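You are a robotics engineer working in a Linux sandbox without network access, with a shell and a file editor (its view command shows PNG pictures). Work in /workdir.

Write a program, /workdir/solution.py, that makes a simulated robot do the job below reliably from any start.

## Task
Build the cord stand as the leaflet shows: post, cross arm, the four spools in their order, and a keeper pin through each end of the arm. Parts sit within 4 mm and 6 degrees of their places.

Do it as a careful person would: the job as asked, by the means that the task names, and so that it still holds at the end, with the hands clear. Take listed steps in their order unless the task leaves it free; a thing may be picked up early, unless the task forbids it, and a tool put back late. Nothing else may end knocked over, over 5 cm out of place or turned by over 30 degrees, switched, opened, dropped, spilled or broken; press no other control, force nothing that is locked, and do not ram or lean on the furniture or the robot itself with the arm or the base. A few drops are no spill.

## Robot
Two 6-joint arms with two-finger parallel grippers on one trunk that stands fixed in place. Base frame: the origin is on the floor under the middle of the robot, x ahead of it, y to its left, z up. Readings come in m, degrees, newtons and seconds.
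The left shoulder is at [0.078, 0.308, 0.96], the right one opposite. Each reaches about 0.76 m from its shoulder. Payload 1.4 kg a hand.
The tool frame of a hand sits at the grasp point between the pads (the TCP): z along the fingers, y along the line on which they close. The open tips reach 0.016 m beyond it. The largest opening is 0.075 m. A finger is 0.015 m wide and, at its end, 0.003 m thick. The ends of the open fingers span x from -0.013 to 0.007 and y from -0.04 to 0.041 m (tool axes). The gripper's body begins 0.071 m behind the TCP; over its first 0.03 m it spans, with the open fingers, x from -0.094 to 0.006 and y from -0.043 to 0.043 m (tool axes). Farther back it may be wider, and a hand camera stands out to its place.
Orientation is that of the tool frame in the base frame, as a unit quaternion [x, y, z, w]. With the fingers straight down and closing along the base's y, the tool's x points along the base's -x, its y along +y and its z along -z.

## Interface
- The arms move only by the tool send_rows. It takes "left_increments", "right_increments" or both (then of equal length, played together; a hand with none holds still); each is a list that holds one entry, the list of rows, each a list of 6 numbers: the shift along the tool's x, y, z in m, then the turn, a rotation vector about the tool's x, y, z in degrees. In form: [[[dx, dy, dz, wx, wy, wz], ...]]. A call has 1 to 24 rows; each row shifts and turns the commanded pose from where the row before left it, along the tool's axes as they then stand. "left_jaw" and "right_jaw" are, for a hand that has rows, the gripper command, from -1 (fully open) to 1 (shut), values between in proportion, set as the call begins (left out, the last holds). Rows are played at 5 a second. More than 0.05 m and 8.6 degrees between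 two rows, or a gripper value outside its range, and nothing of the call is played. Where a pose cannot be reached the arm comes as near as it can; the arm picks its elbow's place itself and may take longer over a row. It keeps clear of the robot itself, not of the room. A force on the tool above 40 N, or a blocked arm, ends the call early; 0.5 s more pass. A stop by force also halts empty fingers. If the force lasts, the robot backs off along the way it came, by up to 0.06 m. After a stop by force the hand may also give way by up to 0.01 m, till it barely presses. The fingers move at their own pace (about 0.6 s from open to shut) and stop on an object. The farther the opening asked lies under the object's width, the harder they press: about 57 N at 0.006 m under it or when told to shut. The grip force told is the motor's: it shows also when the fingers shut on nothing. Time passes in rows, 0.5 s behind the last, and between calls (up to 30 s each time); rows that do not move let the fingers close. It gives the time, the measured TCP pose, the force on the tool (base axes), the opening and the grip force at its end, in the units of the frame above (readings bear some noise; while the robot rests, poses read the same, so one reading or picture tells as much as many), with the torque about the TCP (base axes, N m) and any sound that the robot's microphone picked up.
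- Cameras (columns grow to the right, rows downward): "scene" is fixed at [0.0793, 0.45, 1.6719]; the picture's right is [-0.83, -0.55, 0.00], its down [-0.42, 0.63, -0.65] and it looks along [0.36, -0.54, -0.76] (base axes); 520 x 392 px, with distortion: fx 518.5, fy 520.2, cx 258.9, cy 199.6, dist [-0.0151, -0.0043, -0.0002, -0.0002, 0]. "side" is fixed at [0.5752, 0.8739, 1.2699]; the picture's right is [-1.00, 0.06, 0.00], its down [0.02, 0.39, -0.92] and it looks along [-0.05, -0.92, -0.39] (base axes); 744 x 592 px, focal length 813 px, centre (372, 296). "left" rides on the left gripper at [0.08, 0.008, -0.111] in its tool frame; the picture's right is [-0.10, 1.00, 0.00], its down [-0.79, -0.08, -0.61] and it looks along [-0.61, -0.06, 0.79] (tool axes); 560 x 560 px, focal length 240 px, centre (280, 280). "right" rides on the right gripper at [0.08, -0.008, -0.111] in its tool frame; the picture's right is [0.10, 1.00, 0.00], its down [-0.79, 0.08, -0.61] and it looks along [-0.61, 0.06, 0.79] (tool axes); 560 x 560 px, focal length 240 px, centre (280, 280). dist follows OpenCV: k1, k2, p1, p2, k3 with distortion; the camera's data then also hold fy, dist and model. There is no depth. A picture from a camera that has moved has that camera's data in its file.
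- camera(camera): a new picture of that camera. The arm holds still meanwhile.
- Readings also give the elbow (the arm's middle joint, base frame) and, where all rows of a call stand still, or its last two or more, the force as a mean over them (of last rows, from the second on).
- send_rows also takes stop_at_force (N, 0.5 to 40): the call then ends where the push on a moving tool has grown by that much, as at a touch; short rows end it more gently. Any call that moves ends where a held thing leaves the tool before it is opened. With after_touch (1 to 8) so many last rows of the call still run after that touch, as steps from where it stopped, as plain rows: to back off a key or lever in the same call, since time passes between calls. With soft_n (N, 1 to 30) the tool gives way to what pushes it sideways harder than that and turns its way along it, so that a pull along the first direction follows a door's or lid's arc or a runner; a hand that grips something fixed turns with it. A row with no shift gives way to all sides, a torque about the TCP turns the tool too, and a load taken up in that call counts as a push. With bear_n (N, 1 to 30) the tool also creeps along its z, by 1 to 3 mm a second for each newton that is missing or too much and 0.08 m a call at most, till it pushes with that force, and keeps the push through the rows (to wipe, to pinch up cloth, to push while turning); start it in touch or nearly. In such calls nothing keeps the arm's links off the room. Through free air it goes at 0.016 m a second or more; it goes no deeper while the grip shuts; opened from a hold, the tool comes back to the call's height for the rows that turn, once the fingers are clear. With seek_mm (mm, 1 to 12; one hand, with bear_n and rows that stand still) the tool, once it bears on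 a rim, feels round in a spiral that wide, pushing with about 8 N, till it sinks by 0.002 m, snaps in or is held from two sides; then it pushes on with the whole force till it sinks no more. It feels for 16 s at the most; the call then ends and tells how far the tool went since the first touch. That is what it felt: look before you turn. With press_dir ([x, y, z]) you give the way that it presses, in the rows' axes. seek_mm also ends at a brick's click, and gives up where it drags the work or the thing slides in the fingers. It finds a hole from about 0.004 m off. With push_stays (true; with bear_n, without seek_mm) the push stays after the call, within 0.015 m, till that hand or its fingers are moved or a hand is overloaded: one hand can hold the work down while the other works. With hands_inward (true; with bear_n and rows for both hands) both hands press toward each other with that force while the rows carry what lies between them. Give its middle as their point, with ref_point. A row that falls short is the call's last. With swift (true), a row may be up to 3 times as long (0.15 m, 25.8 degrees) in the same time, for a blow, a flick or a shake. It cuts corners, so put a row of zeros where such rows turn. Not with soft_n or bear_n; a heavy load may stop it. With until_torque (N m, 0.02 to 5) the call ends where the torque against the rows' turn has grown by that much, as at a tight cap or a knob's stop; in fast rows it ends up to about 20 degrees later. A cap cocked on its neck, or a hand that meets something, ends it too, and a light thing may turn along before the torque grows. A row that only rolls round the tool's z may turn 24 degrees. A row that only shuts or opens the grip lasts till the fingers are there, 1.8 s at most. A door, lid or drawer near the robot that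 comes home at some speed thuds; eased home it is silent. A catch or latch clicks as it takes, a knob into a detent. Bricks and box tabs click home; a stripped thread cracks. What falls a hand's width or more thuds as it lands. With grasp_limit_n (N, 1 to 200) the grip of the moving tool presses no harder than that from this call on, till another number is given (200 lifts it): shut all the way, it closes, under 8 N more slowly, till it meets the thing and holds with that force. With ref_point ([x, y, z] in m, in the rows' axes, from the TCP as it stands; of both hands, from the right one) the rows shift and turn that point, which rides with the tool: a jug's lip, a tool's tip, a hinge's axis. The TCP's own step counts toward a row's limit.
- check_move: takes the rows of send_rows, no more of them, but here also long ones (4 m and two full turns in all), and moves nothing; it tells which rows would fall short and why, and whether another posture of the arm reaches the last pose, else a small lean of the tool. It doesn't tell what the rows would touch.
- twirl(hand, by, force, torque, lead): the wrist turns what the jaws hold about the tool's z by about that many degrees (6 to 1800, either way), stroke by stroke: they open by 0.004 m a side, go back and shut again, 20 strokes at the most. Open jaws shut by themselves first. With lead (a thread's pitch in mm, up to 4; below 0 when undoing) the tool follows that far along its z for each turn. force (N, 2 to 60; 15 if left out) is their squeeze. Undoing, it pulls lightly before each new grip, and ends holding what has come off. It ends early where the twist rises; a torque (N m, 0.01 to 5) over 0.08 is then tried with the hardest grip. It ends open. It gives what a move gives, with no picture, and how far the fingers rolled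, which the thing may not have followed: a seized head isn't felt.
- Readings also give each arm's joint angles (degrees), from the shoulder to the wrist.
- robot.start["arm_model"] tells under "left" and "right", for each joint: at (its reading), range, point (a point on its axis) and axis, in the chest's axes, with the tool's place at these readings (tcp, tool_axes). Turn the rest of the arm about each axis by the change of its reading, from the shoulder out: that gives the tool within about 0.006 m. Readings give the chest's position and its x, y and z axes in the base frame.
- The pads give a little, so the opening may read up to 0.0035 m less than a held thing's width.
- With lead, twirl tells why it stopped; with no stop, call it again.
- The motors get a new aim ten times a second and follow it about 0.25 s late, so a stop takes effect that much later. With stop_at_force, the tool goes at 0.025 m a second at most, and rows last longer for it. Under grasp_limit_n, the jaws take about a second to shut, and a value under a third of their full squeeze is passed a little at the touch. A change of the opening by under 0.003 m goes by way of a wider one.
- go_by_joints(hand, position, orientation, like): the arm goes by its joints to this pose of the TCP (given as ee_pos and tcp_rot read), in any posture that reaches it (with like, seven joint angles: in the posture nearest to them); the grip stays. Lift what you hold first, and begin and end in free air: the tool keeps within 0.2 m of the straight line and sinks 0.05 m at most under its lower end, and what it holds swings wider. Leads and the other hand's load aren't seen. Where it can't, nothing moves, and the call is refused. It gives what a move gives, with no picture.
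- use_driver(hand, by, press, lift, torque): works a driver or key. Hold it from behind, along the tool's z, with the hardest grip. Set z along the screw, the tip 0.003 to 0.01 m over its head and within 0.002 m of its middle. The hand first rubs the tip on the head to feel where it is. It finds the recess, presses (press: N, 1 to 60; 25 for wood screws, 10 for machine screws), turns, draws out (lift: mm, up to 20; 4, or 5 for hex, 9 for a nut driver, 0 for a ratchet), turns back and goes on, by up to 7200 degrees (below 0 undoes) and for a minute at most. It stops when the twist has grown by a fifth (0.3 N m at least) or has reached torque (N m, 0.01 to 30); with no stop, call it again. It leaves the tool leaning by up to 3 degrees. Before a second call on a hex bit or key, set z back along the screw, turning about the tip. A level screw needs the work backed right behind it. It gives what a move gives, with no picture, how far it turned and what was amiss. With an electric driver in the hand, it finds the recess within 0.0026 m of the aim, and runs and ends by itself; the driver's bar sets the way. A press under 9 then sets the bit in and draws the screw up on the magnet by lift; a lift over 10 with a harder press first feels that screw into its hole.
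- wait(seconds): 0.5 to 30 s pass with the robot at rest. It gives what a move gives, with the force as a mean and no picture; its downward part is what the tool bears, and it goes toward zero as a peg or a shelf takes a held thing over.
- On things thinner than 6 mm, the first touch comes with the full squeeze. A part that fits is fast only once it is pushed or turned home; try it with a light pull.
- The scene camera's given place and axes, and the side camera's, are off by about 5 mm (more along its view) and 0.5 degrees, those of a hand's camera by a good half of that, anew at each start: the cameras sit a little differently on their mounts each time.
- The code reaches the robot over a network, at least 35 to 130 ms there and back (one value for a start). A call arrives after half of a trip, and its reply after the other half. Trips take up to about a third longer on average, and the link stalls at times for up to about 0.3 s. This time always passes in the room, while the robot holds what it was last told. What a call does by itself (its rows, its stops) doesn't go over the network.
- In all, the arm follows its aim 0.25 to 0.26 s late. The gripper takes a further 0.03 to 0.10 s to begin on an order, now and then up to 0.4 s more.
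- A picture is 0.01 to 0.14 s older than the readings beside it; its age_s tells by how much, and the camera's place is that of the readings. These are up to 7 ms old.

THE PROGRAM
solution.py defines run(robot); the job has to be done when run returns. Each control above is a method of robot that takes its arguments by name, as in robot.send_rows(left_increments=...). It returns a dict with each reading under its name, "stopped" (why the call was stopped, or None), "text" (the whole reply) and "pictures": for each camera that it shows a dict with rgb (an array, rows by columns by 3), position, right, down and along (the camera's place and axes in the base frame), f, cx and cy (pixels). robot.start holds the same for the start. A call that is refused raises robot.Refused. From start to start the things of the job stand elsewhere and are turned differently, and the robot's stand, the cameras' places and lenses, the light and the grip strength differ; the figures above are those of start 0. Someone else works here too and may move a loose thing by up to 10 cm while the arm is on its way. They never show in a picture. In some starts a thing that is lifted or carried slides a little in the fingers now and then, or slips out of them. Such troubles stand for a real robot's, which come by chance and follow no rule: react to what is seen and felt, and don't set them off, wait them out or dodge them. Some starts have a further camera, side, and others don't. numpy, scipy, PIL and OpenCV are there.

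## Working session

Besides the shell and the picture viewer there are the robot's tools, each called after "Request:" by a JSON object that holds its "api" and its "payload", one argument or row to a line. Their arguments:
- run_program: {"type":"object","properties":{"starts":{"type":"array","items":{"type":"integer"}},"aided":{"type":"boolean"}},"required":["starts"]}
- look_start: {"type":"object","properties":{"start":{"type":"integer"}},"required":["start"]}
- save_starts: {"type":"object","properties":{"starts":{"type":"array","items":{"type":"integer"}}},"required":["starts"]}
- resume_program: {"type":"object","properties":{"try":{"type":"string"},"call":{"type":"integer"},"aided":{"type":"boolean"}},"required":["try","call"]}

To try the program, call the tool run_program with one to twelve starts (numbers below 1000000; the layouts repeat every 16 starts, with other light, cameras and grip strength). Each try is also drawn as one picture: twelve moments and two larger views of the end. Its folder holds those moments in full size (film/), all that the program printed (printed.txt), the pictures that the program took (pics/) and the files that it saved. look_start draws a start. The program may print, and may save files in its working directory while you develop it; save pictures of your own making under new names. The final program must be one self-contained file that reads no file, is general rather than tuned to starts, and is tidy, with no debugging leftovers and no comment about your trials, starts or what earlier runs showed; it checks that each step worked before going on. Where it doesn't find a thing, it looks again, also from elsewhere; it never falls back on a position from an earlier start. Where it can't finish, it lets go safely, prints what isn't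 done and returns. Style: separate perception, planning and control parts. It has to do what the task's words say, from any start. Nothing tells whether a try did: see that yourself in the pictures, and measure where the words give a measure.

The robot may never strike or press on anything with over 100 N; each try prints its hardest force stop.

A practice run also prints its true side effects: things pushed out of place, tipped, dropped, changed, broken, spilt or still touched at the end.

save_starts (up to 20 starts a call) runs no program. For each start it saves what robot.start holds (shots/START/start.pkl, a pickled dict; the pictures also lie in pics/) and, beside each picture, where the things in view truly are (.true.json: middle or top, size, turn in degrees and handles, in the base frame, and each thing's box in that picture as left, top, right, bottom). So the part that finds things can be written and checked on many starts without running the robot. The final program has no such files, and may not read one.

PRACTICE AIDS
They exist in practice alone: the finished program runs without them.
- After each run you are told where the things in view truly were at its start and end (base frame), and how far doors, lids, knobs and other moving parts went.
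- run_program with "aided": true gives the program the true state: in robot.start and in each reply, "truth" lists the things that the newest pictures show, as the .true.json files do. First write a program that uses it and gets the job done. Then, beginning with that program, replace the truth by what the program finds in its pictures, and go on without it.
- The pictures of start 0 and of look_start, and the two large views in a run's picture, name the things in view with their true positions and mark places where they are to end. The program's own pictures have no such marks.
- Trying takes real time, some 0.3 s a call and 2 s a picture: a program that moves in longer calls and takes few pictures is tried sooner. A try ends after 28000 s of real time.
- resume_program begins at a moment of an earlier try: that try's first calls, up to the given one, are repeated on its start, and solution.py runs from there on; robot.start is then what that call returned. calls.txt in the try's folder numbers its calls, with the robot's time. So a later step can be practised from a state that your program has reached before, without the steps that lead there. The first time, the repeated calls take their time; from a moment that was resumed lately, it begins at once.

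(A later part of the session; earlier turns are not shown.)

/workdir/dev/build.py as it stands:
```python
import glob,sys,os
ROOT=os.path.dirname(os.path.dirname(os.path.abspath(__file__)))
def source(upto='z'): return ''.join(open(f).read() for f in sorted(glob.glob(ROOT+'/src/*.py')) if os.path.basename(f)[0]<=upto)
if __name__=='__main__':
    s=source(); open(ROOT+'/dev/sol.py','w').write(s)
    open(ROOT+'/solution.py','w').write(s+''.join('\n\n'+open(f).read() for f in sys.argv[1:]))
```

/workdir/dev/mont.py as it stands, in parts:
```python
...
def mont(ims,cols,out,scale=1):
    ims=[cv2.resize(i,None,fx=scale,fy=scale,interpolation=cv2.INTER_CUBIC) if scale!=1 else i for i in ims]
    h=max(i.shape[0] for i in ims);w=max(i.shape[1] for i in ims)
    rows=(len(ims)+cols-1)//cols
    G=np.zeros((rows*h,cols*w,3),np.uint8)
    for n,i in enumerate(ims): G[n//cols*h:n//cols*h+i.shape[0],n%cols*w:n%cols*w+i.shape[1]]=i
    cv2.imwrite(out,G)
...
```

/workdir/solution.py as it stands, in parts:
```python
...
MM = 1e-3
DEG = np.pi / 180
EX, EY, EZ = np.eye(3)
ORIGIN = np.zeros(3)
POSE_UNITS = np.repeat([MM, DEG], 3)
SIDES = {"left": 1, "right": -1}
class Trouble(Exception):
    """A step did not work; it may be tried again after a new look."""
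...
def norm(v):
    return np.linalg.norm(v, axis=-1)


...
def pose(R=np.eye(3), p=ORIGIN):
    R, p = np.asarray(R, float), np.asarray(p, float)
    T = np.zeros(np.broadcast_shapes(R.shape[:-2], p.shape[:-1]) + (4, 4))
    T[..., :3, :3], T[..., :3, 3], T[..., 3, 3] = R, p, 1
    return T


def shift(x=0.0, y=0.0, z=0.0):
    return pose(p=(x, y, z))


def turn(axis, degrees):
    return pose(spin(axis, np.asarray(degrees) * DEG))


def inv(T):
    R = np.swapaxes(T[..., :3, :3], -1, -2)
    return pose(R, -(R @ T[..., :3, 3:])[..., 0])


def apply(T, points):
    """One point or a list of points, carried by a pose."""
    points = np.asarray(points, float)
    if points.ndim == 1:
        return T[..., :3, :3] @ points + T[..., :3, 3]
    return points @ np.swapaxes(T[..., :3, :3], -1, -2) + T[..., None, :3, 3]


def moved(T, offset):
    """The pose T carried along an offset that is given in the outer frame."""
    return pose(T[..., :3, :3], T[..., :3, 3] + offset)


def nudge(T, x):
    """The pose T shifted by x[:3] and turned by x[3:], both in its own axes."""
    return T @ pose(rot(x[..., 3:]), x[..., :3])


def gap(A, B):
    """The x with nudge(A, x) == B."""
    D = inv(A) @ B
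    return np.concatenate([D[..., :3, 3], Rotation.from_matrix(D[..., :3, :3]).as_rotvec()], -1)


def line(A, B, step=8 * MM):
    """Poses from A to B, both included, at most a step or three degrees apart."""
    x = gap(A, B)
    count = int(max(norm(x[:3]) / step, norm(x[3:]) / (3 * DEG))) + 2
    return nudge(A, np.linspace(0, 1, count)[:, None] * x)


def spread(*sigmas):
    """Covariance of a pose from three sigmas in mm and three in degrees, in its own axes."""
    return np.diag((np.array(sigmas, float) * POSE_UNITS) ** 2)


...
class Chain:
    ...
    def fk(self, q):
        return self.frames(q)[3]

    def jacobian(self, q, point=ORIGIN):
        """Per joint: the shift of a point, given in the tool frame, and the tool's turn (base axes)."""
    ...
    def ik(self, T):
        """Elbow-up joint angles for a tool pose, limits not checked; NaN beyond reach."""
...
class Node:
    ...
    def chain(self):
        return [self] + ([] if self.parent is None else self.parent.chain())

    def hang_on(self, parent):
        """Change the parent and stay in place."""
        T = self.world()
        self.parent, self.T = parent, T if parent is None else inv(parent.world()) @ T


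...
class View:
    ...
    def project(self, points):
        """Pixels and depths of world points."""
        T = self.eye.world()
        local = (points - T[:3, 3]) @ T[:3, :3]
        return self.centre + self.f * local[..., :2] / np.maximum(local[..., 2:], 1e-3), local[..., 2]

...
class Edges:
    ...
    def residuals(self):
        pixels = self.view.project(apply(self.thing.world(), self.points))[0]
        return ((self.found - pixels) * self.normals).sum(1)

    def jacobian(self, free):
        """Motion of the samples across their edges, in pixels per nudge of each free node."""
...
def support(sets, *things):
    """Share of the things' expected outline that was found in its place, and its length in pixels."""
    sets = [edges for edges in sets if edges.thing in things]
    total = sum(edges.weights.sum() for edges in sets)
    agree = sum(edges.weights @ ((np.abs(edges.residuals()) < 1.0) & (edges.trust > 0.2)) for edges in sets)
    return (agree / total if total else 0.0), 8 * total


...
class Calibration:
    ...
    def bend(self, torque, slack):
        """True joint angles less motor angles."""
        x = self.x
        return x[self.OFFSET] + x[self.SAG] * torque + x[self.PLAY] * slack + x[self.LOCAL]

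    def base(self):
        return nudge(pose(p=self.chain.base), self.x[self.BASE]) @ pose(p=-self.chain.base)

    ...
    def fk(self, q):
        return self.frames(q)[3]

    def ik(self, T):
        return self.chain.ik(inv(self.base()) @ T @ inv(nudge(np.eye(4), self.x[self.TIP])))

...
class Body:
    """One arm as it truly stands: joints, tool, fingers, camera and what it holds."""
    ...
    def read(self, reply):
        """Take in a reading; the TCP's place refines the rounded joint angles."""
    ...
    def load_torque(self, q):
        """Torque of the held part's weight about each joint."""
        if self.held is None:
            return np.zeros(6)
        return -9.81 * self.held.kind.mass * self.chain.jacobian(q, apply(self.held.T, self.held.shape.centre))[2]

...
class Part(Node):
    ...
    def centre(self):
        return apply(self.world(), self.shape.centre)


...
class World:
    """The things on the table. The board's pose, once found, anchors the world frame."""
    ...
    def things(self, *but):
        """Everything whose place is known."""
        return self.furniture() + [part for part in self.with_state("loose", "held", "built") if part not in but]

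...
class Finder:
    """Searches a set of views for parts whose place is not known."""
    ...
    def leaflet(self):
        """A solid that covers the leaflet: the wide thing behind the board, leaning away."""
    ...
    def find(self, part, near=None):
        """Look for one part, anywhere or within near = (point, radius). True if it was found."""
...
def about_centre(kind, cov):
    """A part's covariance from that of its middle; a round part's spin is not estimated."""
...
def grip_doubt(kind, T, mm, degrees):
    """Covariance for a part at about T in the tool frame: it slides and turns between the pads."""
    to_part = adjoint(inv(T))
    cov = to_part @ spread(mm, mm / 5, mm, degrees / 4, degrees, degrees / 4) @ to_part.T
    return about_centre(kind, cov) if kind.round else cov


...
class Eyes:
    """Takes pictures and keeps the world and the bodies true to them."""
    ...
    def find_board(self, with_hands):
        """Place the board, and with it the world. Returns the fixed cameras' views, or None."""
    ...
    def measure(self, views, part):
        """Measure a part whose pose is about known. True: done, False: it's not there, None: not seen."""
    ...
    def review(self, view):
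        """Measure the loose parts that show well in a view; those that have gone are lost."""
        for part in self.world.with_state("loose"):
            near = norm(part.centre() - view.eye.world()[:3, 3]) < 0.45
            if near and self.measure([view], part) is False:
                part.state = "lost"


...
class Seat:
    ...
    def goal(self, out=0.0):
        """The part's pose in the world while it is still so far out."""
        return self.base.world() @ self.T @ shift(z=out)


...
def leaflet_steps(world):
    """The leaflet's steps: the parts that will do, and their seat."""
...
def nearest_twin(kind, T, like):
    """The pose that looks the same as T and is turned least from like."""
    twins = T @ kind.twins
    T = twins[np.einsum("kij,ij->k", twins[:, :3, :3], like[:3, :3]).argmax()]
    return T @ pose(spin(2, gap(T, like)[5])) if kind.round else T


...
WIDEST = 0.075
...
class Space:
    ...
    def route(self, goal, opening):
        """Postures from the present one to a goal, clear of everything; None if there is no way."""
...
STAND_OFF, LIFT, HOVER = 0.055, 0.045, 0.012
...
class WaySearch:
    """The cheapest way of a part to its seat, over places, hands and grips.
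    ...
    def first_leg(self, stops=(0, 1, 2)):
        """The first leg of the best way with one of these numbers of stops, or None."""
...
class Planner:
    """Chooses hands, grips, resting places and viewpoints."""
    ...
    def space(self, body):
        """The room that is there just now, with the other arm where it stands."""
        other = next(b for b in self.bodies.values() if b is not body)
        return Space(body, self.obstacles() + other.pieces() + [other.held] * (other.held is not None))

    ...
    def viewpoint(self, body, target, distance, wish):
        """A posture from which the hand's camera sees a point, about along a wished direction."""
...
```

```bash
cd /workdir; grep -n "go_by_joints" dev/x_*.py | head -3
cat > src/h_arm.py <<'E'


# ============================================================================
# CONTROL
# ============================================================================

class Arm:
    """Drives one arm. Its joints are soft and stick, so the command leads them by their friction."""

    FRICTION = np.array([0.3, 1.1, 1.1, 0.75, 0.6, 0.55]) * DEG
    DROOP = np.array([0, 0, -0.33, 0, 0, 0]) * DEG
    STIFFNESS = np.array([80.0, 80, 80, 10, 10, 10])
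    STILL = np.array([0.04, 0.04, 0.05, 0.09, 0.11, 0.2]) * DEG
    FAST, SLOW = 0.030, 0.008

    def __init__(self, robot, body, bodies):
        self.robot, self.body, self.bodies = robot, body, bodies
        self.lead = np.array([self.DROOP - self.FRICTION, self.DROOP + self.FRICTION])
        self.command = None
        self.sounds = ""

    def _read(self, reply):
        for body in self.bodies.values():
            body.read(reply)

    def _anchor(self):
        """Rows count from the commanded pose, so set that to a known one where the arm stands."""
        T = self.body.chain.fk(self.body.motors + self.lead.mean(0))
        try:
            self._read(self.robot.go_by_joints(hand=self.body.side, position=T[:3, 3].tolist(),
                                               orientation=Rotation.from_matrix(T[:3, :3]).as_quat().tolist()))
        except self.robot.Refused:
            pass
        self.command = T

    def _send(self, poses, **options):
        """Command these poses one after another; Trouble if the robot stops or falls short."""
        side, rows, last = self.body.side, [], self.command
        for T in poses:
            x = gap(last, T)
            count = int(max(norm(x[:3]) / 0.047, norm(x[3:]) / (8.2 * DEG))) + 1
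            between = nudge(last, np.linspace(0, 1, count + 1)[:, None] * x)
            rows += (gap(between[:-1], between[1:]) / np.repeat([1, DEG], 3)).tolist()
            last = T
        for first in range(0, len(rows), 24):
            self.command = None
            reply = self.robot.send_rows(**{side + "_increments": [rows[first:first + 24]]}, **options)
            self._read(reply)
            if reply["stopped"] or "out of reach" in reply["text"]:
                raise Trouble(f"the {side} arm was stopped: {reply['stopped'] or 'out of reach'}")
        self.command = last

    def follow(self, path, pace=FAST, push=None, touching=False):
        """Go through true joint angles at a pace (m a row). push = (force, point in the tool frame)."""
        body = self.body
        if self.command is None:
            self._anchor()
        path = np.vstack([body.q, path])
        if np.isnan(path).any():
            raise Trouble("a pose is out of reach")
        steps = gap(body.chain.fk(path[:-1]), body.chain.fk(path[1:]))
        length = np.r_[0, np.cumsum(np.maximum(norm(steps[:, :3]), 0.28 * norm(steps[:, 3:])) + 1e-9)]
        marks = np.linspace(0, length[-1], int(length[-1] / pace) + 2)[1:]
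        at, way, commands = body.q.copy(), np.zeros(6), []
        for q in np.stack([np.interp(marks, length, column) for column in path.T], 1):
            moves = np.abs(q - at) > self.STILL
            way[moves], at[moves] = np.sign(q - at)[moves], q[moves]
            aim = at - body.model.bend(body.torque(at), np.where(way == 0, body.slack, way))
            torque = -body.load_torque(at)
            if push is not None:
                torque += push[0] @ body.chain.jacobian(at, push[1])[:3]
            middle = aim + self.lead.mean(0) + torque / self.STIFFNESS
            commands.append(middle + way * np.ptp(self.lead, axis=0) / 2)
        self._send(body.chain.fk(np.array(commands + commands[-1:] * 3 + [middle])))
        if not touching and push is None:
            self._learn(aim - body.motors, way)

    def _learn(self, short, way):
        """Adapt the lead to how far each joint fell short of its aim."""
        change = np.clip(short, -0.7 * DEG, 0.7 * DEG) * np.where(np.abs(short) > 0.4 * DEG, 0.55, 0.15)
        self.lead += np.array([way < 0, way > 0]) * change
        usual = self.DROOP + np.outer([-1, 1], self.FRICTION)
        self.lead = np.clip(self.lead, usual - self.FRICTION - 0.3 * DEG, usual + self.FRICTION + 0.3 * DEG)

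    def straight(self, T, pace=SLOW, **options):
        self.follow(self.body.model.ik(line(self.body.tool.T, T)[1:]), pace, **options)

    def reach(self, T, within, point=ORIGIN, free=ORIGIN, tries=4):
        """Go straight to a pose and correct till a point of the tool is there. Along free, less care is taken."""
        for _ in range(tries):
            miss = apply(self.body.tool.T, point) - apply(T, point)
            miss -= 0.7 * free * (miss @ free)
            if norm(miss) < within and norm(gap(self.body.tool.T, T)[3:]) < 1.2 * DEG:
                return
            self.straight(T)

    def jaws(self, opening, force=200):
        """Open the fingers so far, or shut them for 0."""
        if self.command is None:
            self._anchor()
        jaw = float(np.clip(1 - 2 * opening / WIDEST, -1, 1))
        self._send([self.command] * 4, **{self.body.side + "_jaw": jaw}, grasp_limit_n=force)
E
cat > src/i_job.py <<'E'


# ----------------------------------------------------------------------------
# The job
# ----------------------------------------------------------------------------

class Job:
    """Finds the parts and builds them in, step by step, checking each."""

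    def __init__(self, robot):
        self.world = World()
        self.bodies = {side: Body(robot.start, side) for side in SIDES}
        self.arms = {side: Arm(robot, body, self.bodies) for side, body in self.bodies.items()}
        self.eyes = Eyes(robot, self.world, self.bodies)
        self.planner = Planner(self.world, self.bodies)

    # Moving about

    def go(self, body, q, opening=None):
        """Bring an arm to a posture by a free path."""
        path = self.planner.space(body).route(q, body.opening)
        if path is None:
            raise Trouble(f"no free path for the {body.side} arm")
        self.arms[body.side].follow(path[1:])
        if opening is not None and abs(opening - body.opening) > 2 * MM:
            self.arms[body.side].jaws(opening)

    def park(self, body):
        """Put an arm out of the way, beside the board."""
        sign = SIDES[body.side]
        T = shift(0.27, 0.49 * sign, 1.0) @ turn(2, 25 * sign) @ turn(1, 180)
        if norm(body.tool.T[:3, 3] - T[:3, 3]) > 0.04:
            self.go(body, body.model.ik(T))

    def other(self, body):
        return next(b for b in self.bodies.values() if b is not body)

    # Looking

    def look(self, body):
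        """A placed picture from a hand; what it shows of the loose parts is taken in."""
        view = self.eyes.look(body.side) or self.eyes.look(body.side)
        if view is None:
            raise Trouble(f"the {body.side} camera's picture could not be placed")
        self.eyes.review(view)
        return view

    def look_at(self, body, target, distance, wish):
        """A placed picture of a point, or None if that hand can't get one."""
        q = self.planner.viewpoint(body, target, distance, wish)
        try:
            if q is not None:
                self.go(body, q)
                return self.look(body)
        except Trouble:
            pass
        return None

    def survey(self):
        """Find the board and all parts; the pictures also teach each arm where it truly is."""
        world = self.world
        views = self.eyes.find_board(False) or self.eyes.find_board(True)
        if views is None:
            raise Trouble("the board was not found")
        finder = Finder(world, views)
        finder.find(world.post)
        for side, sign in SIDES.items():
            body = self.bodies[side]
            self.park(self.other(body))
            for x, y, wish in ((0.0, 0.27, (0.35, 0.1, -1)), (0.03, 0.08, (0.5, -0.45, -1)), (0.08, 0.2, (0.8, -0.1, -1))):
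                views.append(self.look_at(body, apply(world.board.T, (x, y * sign, 0)), 0.38, np.array(wish) * (1, sign, 1)))
        for part in world.parts:
            part.state = "lost"
        finder = Finder(world, [view for view in views if view is not None])
        world.leaflet = finder.leaflet()
        for part in world.parts:
            finder.find(part)

    def search(self, part):
        """Look for a lost part from one place after another."""
        raise Trouble(f"the {part.name} was not found")

    # Handling

    def take(self, part, leg):
        """Grip a part and lift it."""
        body, arm, kind = leg.body, self.arms[leg.body.side], part.kind
        tool, away = leg.take.tool, leg.take.away
        grip = inv(leg.source) @ tool
        self.park(self.other(body))
        self.go(body, body.model.ik(moved(tool, away)), leg.take.opening)
        for share in (0.4, 0.0):
            self.look(body)
            if part.state != "loose":
                raise Trouble(f"the {part.name} is no longer there")
            place = nearest_twin(kind, part.T, leg.source)
            tool = place @ grip
            change = gap(leg.take.tool, tool)
            if norm(change[:3]) > 6 * MM or norm(change[3:]) > 8 * DEG:
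                raise Trouble(f"the {part.name} lies otherwise than planned")
            arm.reach(moved(tool, share * away), 1.5 * MM if share else 1 * MM, 10 * MM * EZ)
        off = gap(np.eye(4), inv(body.tool.T) @ tool) * (1, 0, 1, 0, 1, 0)
        arm.jaws(0)
        if abs(body.opening - leg.width) > 5.5 * MM:
            arm.jaws(leg.take.opening)
            arm.straight(moved(tool, away))
            raise Trouble(f"the fingers missed the {part.name}")
        part.T, part.state, body.held = nudge(np.eye(4), off) @ inv(grip), "held", part
        part.parent, part.cov = body.tool, grip_doubt(kind, part.T, 1.0, 2.0)
        arm.straight(moved(body.tool.T, LIFT * EZ), touching=True)

    def release(self, part, visit, state, base=None):
        """Open the fingers and back off."""
        body = next(body for body in self.bodies.values() if body.held is part)
        arm = self.arms[body.side]
        part.hang_on(base)
        part.state, body.held = state, None
        part.cov = about_centre(part.kind, spread(1, 1, 1, 1, 1, 1))
        arm.jaws(visit.opening)
        arm.straight(moved(body.tool.T, visit.away), touching=True)

    def inspect_held(self, part, body, *more):
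        view = self.look(body)
        for thing in more:
            self.eyes.measure([view], thing)
        if not self.eyes.measure([view], part):
            raise Trouble(f"the {part.name} does not show in the hand")
        return view

    def put_down(self, part, leg):
        """Leave the held part at a resting place."""
        body, arm = leg.body, self.arms[leg.body.side]
        self.go(body, body.model.ik(moved(leg.target @ inv(part.T), 0.03 * EZ)))
        self.inspect_held(part, body)
        tool = leg.target @ inv(part.T)
        arm.reach(moved(tool, 4 * MM * EZ), 1.5 * MM)
        arm.straight(moved(tool, -1 * MM * EZ), touching=True)
        self.release(part, leg.give, "loose")

    def build_in(self, part, leg, seat):
        """Bring the held part into its seat and let go."""
        body, arm = leg.body, self.arms[leg.body.side]
        twin = inv(seat.goal()) @ leg.target
        bases = [thing for thing in seat.base.chain()[::-1] if thing in self.world.parts]

        def tool_at(out):
            return seat.goal(out) @ twin @ inv(part.T)

        def tip():
            return apply(part.T @ inv(twin), seat.tip)

        def miss():
            return apply(inv(seat.goal()) @ body.tool.T, tip()) - seat.tip

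        self.go(body, body.model.ik(tool_at(seat.depth + HOVER + 0.01)))
        self.inspect_held(part, body, *bases)
        axis = seat.goal()[:3, 2]
        for attempt in range(4):
            for _ in range(3):
                arm.reach(tool_at(seat.depth + 4 * MM), seat.slack, tip(), axis, 6)
                self.inspect_held(part, body, *bases)
                note("aligned", miss() / MM)
                if norm(miss()[:2]) < 1.3 * seat.slack:
                    break
            arm.straight(tool_at(seat.depth - 9 * MM), 4 * MM, touching=True)
            note("entered", miss() / MM, body.force)
            if miss()[2] < seat.depth - 5 * MM:
                break
            self.inspect_held(part, body, *bases)
            arm.straight(tool_at(seat.depth + 6 * MM), touching=True)
        else:
            raise Trouble(f"the {part.name} did not enter")
        aside = seat.goal()[:3, :2] @ miss()[:2]
        arm.straight(moved(tool_at(seat.let_go), aside), 5 * MM, touching=True)
        note("slid", miss() / MM, body.force)
        if not seat.let_go:
            for force in (seat.force / 2, seat.force):
                arm.straight(moved(body.tool.T, -axis * (miss()[2] + 2 * MM)), push=(-axis * force, tip()))
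                note("pushed", force, miss() / MM, body.force)
            self.inspect_held(part, body, *bases)
            note("seen", miss() / MM)
            arm.straight(body.tool.T, touching=True)
        self.release(part, leg.give, "built", seat.base)
        part.T = seat.T
        part.cov = about_centre(part.kind, spread(1, 1, 4 + seat.let_go / MM, 1.5, 1.5, 1.5))
        view = self.look(body)
        for thing in bases + [part]:
            note(thing.name, self.eyes.measure([view], thing))
        note("result", gap(seat.T, part.T) / POSE_UNITS)

    def install(self, parts, seat):
        for attempt in range(5):
            try:
                legs = []
                for part in [part for part in parts if part.state != "built"]:
                    if part.state == "lost":
                        self.search(part)
                    obstacles = self.planner.obstacles(part)
                    legs.append((WaySearch(self.planner, part, seat, obstacles, obstacles).first_leg(), part))
                legs = [pair for pair in legs if pair[0] is not None]
                if not legs:
                    raise Trouble("no way")
                leg, part = min(legs, key=lambda pair: pair[0].cost)
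                note("leg", part.name, leg.body.side, leg.final, leg.cost)
                self.take(part, leg)
                if leg.final:
                    self.build_in(part, leg, seat)
                    return
                self.put_down(part, leg)
            except Trouble as trouble:
                note("TROUBLE", trouble)
                if any(body.held for body in self.bodies.values()):
                    raise
        raise Trouble("gave up")

    def run(self):
        self.survey()
        for parts, seat in leaflet_steps(self.world):
            self.install(parts, seat)
        for body in self.bodies.values():
            self.park(body)


def note(*words):
    pass


def run(robot):
    try:
        Job(robot).run()
    except Trouble as trouble:
        print("Not done:", trouble)
E
cat > dev/tail.py <<'E'
import time as _time, pickle as _pickle, os as _os, traceback as _tb
np.set_printoptions(precision=1, suppress=True, linewidth=200)
_S = dict(n=0, t0=_time.process_time(), clock=0, calls=0, sets=[], log=None)
def note(*w): print(f"[{_S['calls']:3d} {_S['clock']:5.0f}s p{_S['n']:02d}]", *[round(float(x), 2) if isinstance(x, (float, np.floating)) else x for x in w], flush=True)
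class _Rec:
    def __init__(s, r): s.r, s.start, s.Refused = r, r.start, r.Refused; _S['log'] = open('log.pkl', 'wb'); s._dump('start', {}, r.start)
    def _dump(s, name, kw, rep):
        d = dict(rep); d['pictures'] = {k: dict(v, rgb=cv2.imencode('.png', v['rgb'])[1]) for k, v in rep.get('pictures', {}).items()}
        _pickle.dump((name, kw, d), _S['log']); _S['log'].flush()
    def __getattr__(s, name):
        def f(**kw):
            try: rep = getattr(s.r, name)(**kw)
            except s.Refused as e: note('REFUSED', name, e); raise
            _S['calls'] += 1; _S['clock'] = rep.get('clock', _S['clock']); s._dump(name, kw, rep)
            if name == 'camera': _flush(); _S['n'] += 1
            else:
                odd = [l for l in rep['text'].splitlines() if not l.startswith(('left_', 'right_', 'clock', 'chest'))]
                if rep['stopped'] or odd: note('text', rep['stopped'], ' | '.join(odd)[:300])
            return rep
        return f
def _draw(view, sets, scale=2):
    im = cv2.resize(np.uint8(np.clip(view.rgb, 0, 255))[..., ::-1], None, fx=scale, fy=scale, interpolation=cv2.INTER_CUBIC).copy()
    for e, p, r in sets:
        for a, b, t, x in zip(p, e.found, e.trust, r):
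            a = np.int32(((np.clip(a, -999, 2000) + .5) * scale - .5) * 16); b = np.int32(((b + .5) * scale - .5) * 16)
            col = (0, 255, 0) if t > .2 and abs(x) < 1 else (0, 0, 255) if t > .2 else (255, 0, 255)
            if t > .2 and abs(x) >= 1: cv2.line(im, a, b, col, 1, cv2.LINE_AA, 4)
            cv2.circle(im, a, 10, col, -1, cv2.LINE_AA, 4)
    return im
def _flush():
    if _S['sets']:
        last = {}
        for e, p, r in _S['sets']: last[id(e.view), id(e.thing.shape), id(e.thing)] = (e, p, r)
        view = _S['view']; _os.makedirs('ov', exist_ok=True)
        cv2.imwrite(f"ov/{_S['n']:03d}.jpg", _draw(view, [v for v in last.values() if v[0].view is view]), [1, 88])
    _S['sets'] = []
_fit = fit
def fit(views, things, scene, free, *a, **k):
    sets, covs = _fit(views, things, scene, free, *a, **k)
    if isinstance(things[0], Part) or things[0].parent is None and len(things) > 1 or len(things) > 1:
        _S['sets'] += [(e, e.view.project(apply(e.thing.world(), e.points))[0], e.residuals()) for e in sets]
    _S['last'] = support(sets, *things)
    return sets, covs
_take = Eyes._take
def _take2(s, name): v = _take(s, name); _S['view'] = v; return v
Eyes._take = _take2
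_look = Eyes.look
def _look2(s, name):
    b = s.bodies.get(name); T = b and b.tool.T; v = _look(s, name)
    note('look', name, v is not None, np.round(_S['last'][0], 2), int(_S['last'][1]), b and gap(T, b.tool.T) / POSE_UNITS); return v
Eyes.look = _look2
_measure = Eyes.measure
def _measure2(s, views, part):
    T = part.T; r = _measure(s, views, part); x = gap(T @ pose(p=part.shape.centre), part.T @ pose(p=part.shape.centre)) / POSE_UNITS
    if r is not None and (part.state != 'loose' or not r or norm(x[:3]) > 1.5 or norm(x[3:]) > 3): note('   measure', part.name, part.state, r, np.round(_S['last'][0], 2), int(_S['last'][1]), x)
    return r
Eyes.measure = _measure2
_find = Finder.find
def _find2(s, part, near=None):
    r = _find(s, part, near); note('find', part.name, r, r and apply(inv(s.world.board.T), part.centre()) / MM); return r
Finder.find = _find2
_reach = Arm.reach
def _reach2(s, T, within, point=ORIGIN, *a, **k):
    n = _S['calls']; _reach(s, T, within, point, *a, **k)
    note('   reach', _S['calls'] - n, 'calls, miss', (apply(s.body.tool.T, point) - apply(T, point)) / MM, gap(s.body.tool.T, T)[3:] / DEG)
Arm.reach = _reach2
_jaws = Arm.jaws
def _jaws2(s, *a, **k): _jaws(s, *a, **k); note('   jaws', s.body.side, a, round(s.body.opening / MM, 1))
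Arm.jaws = _jaws2
_run = run
def run(robot):
    try: _run(_Rec(robot))
    except Exception: print(_tb.format_exc())
    _flush(); note('END cpu', _time.process_time() - _S['t0'])
E
python dev/build.py dev/tail.py; python -c "import ast;ast.parse(open('solution.py').read())"
```

```text
dev/x_rig.py:23:        return s.call('go_by_joints',hand=h,position=[float(x) for x in T[:3,3]],orientation=[float(x) for x in Rotation.from_matrix(T[:3,:3]).as_quat()])
```

Request:
{"api": "run_program", "payload": {
  "starts": [18,27]
}}

```text
start 18: the program ran to its end; ended at 140 s after 80 calls; force stops 0; side effects: twine post is still touched; picture: runs/008_start18/film.png
truly, at the start (base frame, m): stand post middle [0.4, -0.125, 0.811], turned -90.0 degrees; cross arm middle [0.311, -0.123, 0.759], turned 100.0 degrees; black cord spool middle [0.392, 0.332, 0.774], turned 139.0 degrees; red cord spool middle [0.311, 0.187, 0.764], turned -2.0 degrees; green cord spool middle [0.59, 0.294, 0.773], turned -86.0 degrees; blue cord spool middle [0.305, 0.109, 0.764], turned 158.0 degrees; keeper pin middle [0.329, 0.048, 0.759], turned 105.0 degrees; keeper pin middle [0.329, -0.322, 0.759], turned 54.0 degrees; stand foot middle [0.435, 0.025, 0.767], turned -90.0 degrees; blue work board middle [0.475, 0.025, 0.756], turned -90.0 degrees
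truly, at the end (base frame, m): stand post middle [0.435, 0.022, 0.847], turned -90.0 degrees; cross arm middle [0.311, -0.123, 0.759], turned 100.0 degrees; black cord spool middle [0.392, 0.332, 0.774], turned 139.0 degrees; red cord spool middle [0.311, 0.187, 0.764], turned -2.0 degrees; green cord spool middle [0.59, 0.294, 0.773], turned -86.0 degrees; blue cord spool middle [0.305, 0.109, 0.764], turned 158.0 degrees; keeper pin middle [0.329, 0.048, 0.759], turned 105.0 degrees; keeper pin middle [0.329, -0.322, 0.759], turned 54.0 degrees; stand foot middle [0.435, 0.025, 0.767], turned -90.0 degrees; blue work board middle [0.475, 0.025, 0.756], turned -90.0 degrees; cord stand leaflet middle [0.85, -0.018, 0.873], turned -75.0 degrees
ht joints allow a turn about the tool's z of: [70.0, -170.0]
[ 61   114s p19] entered [-0.5 -0.7 27.2] [-0.7  0.4  5.8]
[ 62   114s p20] look right True 0.99 2294 [-0.3 -0.  -0.3 -0.  -0.   0. ]
[ 62   114s p20]    measure post held True 0.64 184 [ 0. -0. -0.  0. -0.  0.]
[ 63   116s p20] text None right joints allow a turn about the tool's z of: [70.0, -170.0]
[ 64   118s p20] text None right joints allow a turn about the tool's z of: [70.0, -170.0]
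[ 65   120s p20] text None right joints allow a turn about the tool's z of: [70.0, -170.0]
[ 66   121s p20] text None right joints allow a turn about the tool's z of: [70.0, -170.0]
[ 67   123s p20] text None right joints allow a turn about the tool's z of: [70.0, -170.0]
[ 68   124s p20] text None right joints allow a turn about the tool's z of: [70.0, -170.0]
[ 69   126s p20] text None right joints allow a turn about the tool's z of: [70.0, -170.0]
[ 69   126s p20]    reach 6 calls, miss [0.6 0.5 0.1] [0.1 0.1 0. ]
[ 70   126s p21] look right True 0.98 2374 [-0.9  0.1 -0.7 -0.  -0.1  0. ]
[ 70   126s p21]    measure post held True 0.66 177 [-0. -0. -0.  0.  0.  0.]
[ 70   126s p21] aligned [ 1.2  0.6 33.2]
[ 71   128s p21] text None right joints allow a turn about the tool's z of: [70.0, -170.0]
[ 72   129s p21] text None right joints allow a turn about the tool's z of: [70.0, -170.0]
[ 73   131s p21] text None right joints allow a turn about the tool's z of: [70.0, -170.0]
[ 74   132s p21] text None right joints allow a turn about the tool's z of: [70.0, -170.0]
[ 75   134s p21] text None right joints allow a turn about the tool's z of: [70.0, -170.0]
[ 76   136s p21] text None right joints allow a turn about the tool's z of: [70.0, -170.0]
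[ 76   136s p21]    reach 6 calls, miss [-0.  -0.2 -0.5] [-0.  -0.   0.1]
[ 77   136s p22] look right True 0.98 2357 [-0.1 -0.1 -0.  -0.   0.   0. ]
[ 77   136s p22]    measure post held True 0.64 189 [-0.  0.  0.  0. -0.  0.]
[ 77   136s p22] aligned [ 0.  -0.2 31.6]
[ 78   138s p22] text None right joints allow a turn about the tool's z of: [70.0, -170.0]
[ 78   138s p22] entered [-0.1 -1.3 27.6] [ 0.4 -0.2  6.3]
[ 79   138s p23] look right True 0.98 2295 [ 0.2  0.4 -0.2 -0.   0.  -0. ]
[ 79   138s p23]    measure post held True 0.62 184 [-3.1  0.1  0.7  0.1  3.3  0. ]
[ 80   140s p23] text None right joints allow a turn about the tool's z of: [70.0, -170.0]
[ 80   140s p23] TROUBLE the post did not enter
Not done: the post did not enter
[ 80   140s p23] END cpu 29.46

start 27: the program ran to its end; ended at 156 s after 79 calls; force stops 0; side effects: twine arm is still touched; picture: runs/008_start27/film.png
truly, at the start (base frame, m): stand post middle [0.45, -0.225, 0.811], turned -90.0 degrees; cross arm middle [0.667, -0.256, 0.764], turned -47.0 degrees; black cord spool middle [0.594, 0.101, 0.773], turned -22.0 degrees; red cord spool middle [0.355, 0.042, 0.764], turned -137.0 degrees; green cord spool middle [0.36, 0.13, 0.764], turned 68.0 degrees; blue cord spool middle [0.497, 0.239, 0.773], turned -95.0 degrees; keeper pin middle [0.38, -0.212, 0.759], turned -161.0 degrees; keeper pin middle [0.357, -0.374, 0.759], turned 125.0 degrees; stand foot middle [0.485, -0.075, 0.767], turned -90.0 degrees; blue work board middle [0.525, -0.075, 0.756], turned -90.0 degrees
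truly, at the end (base frame, m): stand post middle [0.486, -0.076, 0.819], turned -90.0 degrees; cross arm middle [0.487, -0.077, 0.881], turned -89.0 degrees; black cord spool middle [0.594, 0.101, 0.773], turned -22.0 degrees; red cord spool middle [0.355, 0.042, 0.764], turned -137.0 degrees; green cord spool middle [0.36, 0.13, 0.764], turned 68.0 degrees; blue cord spool middle [0.497, 0.239, 0.773], turned -95.0 degrees; keeper pin middle [0.38, -0.212, 0.759], turned -161.0 degrees; keeper pin middle [0.357, -0.374, 0.759], turned 125.0 degrees; stand foot middle [0.485, -0.075, 0.767], turned -90.0 degrees; blue work board middle [0.525, -0.075, 0.756], turned -90.0 degrees; cord stand leaflet middle [0.914, -0.005, 0.873], turned -100.0 degrees
 66   136s p19] text None right joints allow a turn about the tool's z of: [10.0, -220.0]
[ 67   137s p19] text None right joints allow a turn about the tool's z of: [10.0, -220.0]
[ 68   139s p19] text None right joints allow a turn about the tool's z of: [10.0, -220.0]
[ 68   139s p19]    reach 6 calls, miss [-1.3  0.5 -1.9] [-0.3  0.   0.5]
[ 69   139s p20] look right True 0.99 1370 [ 0.8 -0.1 -0.8 -0.   0.2  0.1]
[ 69   139s p20]    measure post built True 0.97 259 [ 0.4  0.2  0.1 -0.   0.  -0. ]
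[ 69   139s p20]    measure cross arm held True 0.91 688 [0.1 0.1 0.  0.2 0.1 0.2]
[ 69   139s p20] aligned [ 1.4  2.1 22.2]
[ 70   141s p20] text None right joints allow a turn about the tool's z of: [10.0, -220.0]
[ 71   142s p20] text None right joints allow a turn about the tool's z of: [10.0, -220.0]
[ 72   144s p20] text None right joints allow a turn about the tool's z of: [10.0, -220.0]
[ 73   146s p20] text None right joints allow a turn about the tool's z of: [10.0, -220.0]
[ 74   147s p20] text None right joints allow a turn about the tool's z of: [10.0, -220.0]
[ 74   147s p20]    reach 5 calls, miss [-0.7 -0.1 -1.3] [-0.2 -0.1  0.2]
[ 75   147s p21] look right True 1.0 1416 [ 0.3  0.5 -0.1 -0.1  0.   0.1]
[ 75   147s p21]    measure post built True 0.97 270 [ 0.   0.   0.   0.1 -0.  -0. ]
[ 75   147s p21]    measure cross arm held True 0.94 684 [0.  0.  0.  0.1 0.  0.1]
[ 75   147s p21] aligned [ 0.3  0.3 23.2]
[ 76   150s p21] text None right joints allow a turn about the tool's z of: [10.0, -220.0]
[ 76   150s p21] entered [-2.2  2.   5.9] [ 0.1  1.  -2.3]
[ 77   152s p21] text None right joints allow a turn about the tool's z of: [10.0, -220.0]
[ 77   152s p21] slid [-2.2  0.2  2. ] [-1.3 -0.1 -2. ]
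[ 78   154s p21] text None right joints allow a turn about the tool's z of: [10.0, -220.0]
[ 78   154s p21] pushed 7.5 [-1.7 -1.2 -1.4] [-0.2 -0.6  7. ]
[ 79   156s p21] text stopped in row 6 (right hand): the arm was blocked; the commanded pose is now the measured one right joints allow a turn about the tool's z of: [10.0, -220.0] | stops so far: 1 | stopped in row 6 (right hand): the arm was blocked; the commanded pose is now the measured one
[ 79   156s p21] TROUBLE the right arm was stopped: stopped in row 6 (right hand): the arm was blocked; the commanded pose is now the measured one
Not done: the right arm was stopped: stopped in row 6 (right hand): the arm was blocked; the commanded pose is now the measured one
[ 79   156s p21] END cpu 29.15
```

```bash
cd /workdir; python - <<'E'
p='dev/tail.py'; s=open(p).read()
s=s.replace("for x in w], flush=True)","for x in w], flush=True, file=_S['out'])").replace("log=None)","log=None, out=None)")
s=s.replace("'clock', 'chest'))]","'clock', 'chest', 'stops so far', 'stopped in')) and 'joints allow' not in l]")
s=s.replace("def run(robot):\n    try:","def run(robot):\n    _S['out'] = open('notes.txt', 'w')\n    try:")
open(p,'w').write(s)
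E
grep -v "joints allow" runs/008_start18/printed.txt | head -60 | cut -c1-150; cat dev/mont.py | head -20; python - <<'E'
import cv2,sys; sys.path.insert(0,'/workdir/dev')
from mont import mont
mont([cv2.imread(f'/workdir/runs/008_start18/ov/{k:03d}.jpg')[250:850,260:860] for k in (9,10,11,12,22,23)],3,'/workdir/v/a.png',1)
E
```

```text
[  2     0s p02] find post True [ -74.6 -150.8   62.1]
[  7    14s p03] look left True 0.94 1380 [-4.1  6.   5.1 -0.  -2.7  1.8]
[  9    18s p04] look left True 0.95 2346 [ 0.3 -1.8  4.1 -0.5 -0.1  0.3]
[ 11    21s p05] look left True 0.96 2349 [-3.3  1.1 -1.5  0.  -0.5 -0.1]
[ 14    28s p06] look right True 0.97 1329 [-0.5 -4.4 -3.1 -4.8 -0.1 -4.8]
[ 16    31s p07] look right True 0.96 2223 [-1.4 -0.1 -0.7  0.1 -0.2  0.1]
[ 18    34s p08] look right True 0.99 1747 [-1.1  0.3 -2.1  0.5 -0.1 -0.2]
[ 18    34s p08] find post True [ -75.  -150.1   61.6]
[ 18    34s p08] find cross arm True [-164.2 -148.3   10.3]
[ 18    34s p08] find red spool True [-164.4  162.4   15.4]
[ 18    34s p08] find black spool True [-83.4 307.7  25.3]
[ 18    34s p08] find blue spool True [-170.1   84.8   15.4]
[ 18    34s p08] find green spool True [115.5 269.6  24.1]
[ 18    34s p08] find keeper pin True [-146.3   22.7   10. ]
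[ 18    34s p08] find keeper pin True [-146.  -347.2   10.1]
[ 18    34s p08] leg post right True 0.2
[ 20    59s p08]    jaws right (np.float64(0.041999999999999996),) 41.9
[ 21    59s p09] look right True 0.99 2061 [ 0.8 -0.7 -0.1  0.2  0.2 -0.3]
[ 24    64s p09]    reach 3 calls, miss [1.  0.5 0.9] [-0.1  0.2 -0.1]
[ 25    64s p10] look right True 0.99 2166 [-1.6  0.2 -0.1  0.  -0.1  0. ]
[ 26    67s p10]    reach 1 calls, miss [0.4 0.1 0.7] [ 0.2  0.3 -0.1]
[ 27    68s p10]    jaws right (0,) 21.1
[ 30    74s p11] look right True 1.0 2328 [ 3.8  1.1  0.9  0.2  0.3 -0.4]
[ 30    74s p11]    measure post held True 0.72 225 [-0.5  0.1  0.  -0.3  0.3 -0.1]
[ 31    76s p11]    reach 1 calls, miss [ 0.2 -0.5  1.1] [ 0. -0.  0.]
[ 32    76s p12] look right True 0.99 2338 [-1.2 -1.4  0.5  0.2 -0.   0.1]
[ 32    76s p12]    measure post held True 0.69 193 [ 2.1 -0.1  0.5 -0.2 -2.6 -0.1]
[ 32    76s p12] aligned [ 6.4 -2.2 33.9]
[ 35    81s p12]    reach 3 calls, miss [-0.2  0.   0.8] [0.2 0.1 0.1]
[ 36    81s p13] look right True 0.97 2355 [ 0.8  0.4 -0.2 -0.1  0.2  0. ]
[ 36    81s p13]    measure post held True 0.67 191 [ 0.2  0.  -0.  -0.   0.  -0. ]
[ 36    81s p13] aligned [-1.2  0.6 32.6]
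[ 37    83s p13]    reach 1 calls, miss [-0.6 -0.3  0.8] [ 0.1 -0.   0.1]
[ 38    83s p14] look right True 0.98 2350 [-0.2  0.1  0.1  0.  -0.   0. ]
[ 38    83s p14]    measure post held True 0.63 179 [ 0.1  0.  -0.  -0.   0.1 -0. ]
[ 38    83s p14] aligned [-0.3 -0.1 32.8]
[ 39    85s p14] entered [-0.6 -0.7 27.6] [-0.5 -0.6  4.6]
[ 40    85s p15] look right True 0.99 2280 [-0.   0.  -0.1 -0.   0.  -0. ]
[ 40    85s p15]    measure post held True 0.64 184 [ 0.1  0.  -0.  -0.   0.1 -0. ]
[ 44    92s p15]    reach 3 calls, miss [-0.4 -0.6 -0.5] [-0.1 -0.1  0. ]
[ 45    92s p16] look right True 0.98 2351 [ 0.2  0.1  0.3 -0.   0.   0. ]
[ 45    92s p16]    measure post held True 0.63 189 [ 0. -0. -0.  0. -0. -0.]
[ 45    92s p16] aligned [-0.5 -0.5 31.2]
[ 46    94s p16] entered [-0.1 -0.3 27.5] [ 0.1 -0.6  5.2]
[ 47    94s p17] look right True 0.99 2288 [-0.1 -0.  -0.3  0.  -0.  -0.1]
[ 47    94s p17]    measure post held True 0.64 184 [ 0. -0. -0.  0. -0. -0.]
[ 53   104s p17]    reach 5 calls, miss [-0.6 -0.2  0.5] [-0.1 -0.2  0.1]
[ 54   104s p18] look right True 0.97 2338 [ 0.2 -0.6  0.5  0.1  0.  -0. ]
[ 54   104s p18]    measure post held True 0.67 182 [ 0.  0. -0.  0.  0. -0.]
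[ 54   104s p18] aligned [-0.6 -1.  32. ]
[ 59   112s p18]    reach 5 calls, miss [ 0.3 -0.7 -0.4] [-0.1 -0.   0.1]
[ 60   112s p19] look right True 0.98 2351 [ 0.2  0.4  0.1 -0.   0.   0.1]
[ 60   112s p19]    measure post held True 0.61 189 [ 0. -0. -0.  0. -0.  0.]
[ 60   112s p19] aligned [ 0.1 -0.2 31.4]
[ 61   114s p19] entered [-0.5 -0.7 27.2] [-0.7  0.4  5.8]
[ 62   114s p20] look right True 0.99 2294 [-0.3 -0.  -0.3 -0.  -0.   0. ]
[ 62   114s p20]    measure post held True 0.64 184 [ 0. -0. -0.  0. -0.  0.]
[ 69   126s p20]    reach 6 calls, miss [0.6 0.5 0.1] [0.1 0.1 0. ]
[ 70   126s p21] look right True 0.98 2374 [-0.9  0.1 -0.7 -0.  -0.1  0. ]
[ 70   126s p21]    measure post held True 0.66 177 [-0. -0. -0.  0.  0.  0.]
import sys,cv2,numpy as np
def mont(ims,cols,out,scale=1):
    ims=[cv2.resize(i,None,fx=scale,fy=scale,interpolation=cv2.INTER_CUBIC) if scale!=1 else i for i in ims]
    h=max(i.shape[0] for i in ims);w=max(i.shape[1] for i in ims)
    rows=(len(ims)+cols-1)//cols
    G=np.zeros((rows*h,cols*w,3),np.uint8)
    for n,i in enumerate(ims): G[n//cols*h:n//cols*h+i.shape[0],n%cols*w:n%cols*w+i.shape[1]]=i
    cv2.imwrite(out,G)
if __name__=='__main__':
    out,cols,scale=sys.argv[1],int(sys.argv[2]),float(sys.argv[3])
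    ims=[]
    for f in sys.argv[4:]:
        i=cv2.imread(f); cv2.putText(i,f.split('/')[-1][:-4],(3,14),0,0.5,(0,255,255),1); ims.append(i)
    mont(ims,cols,out,scale)
```

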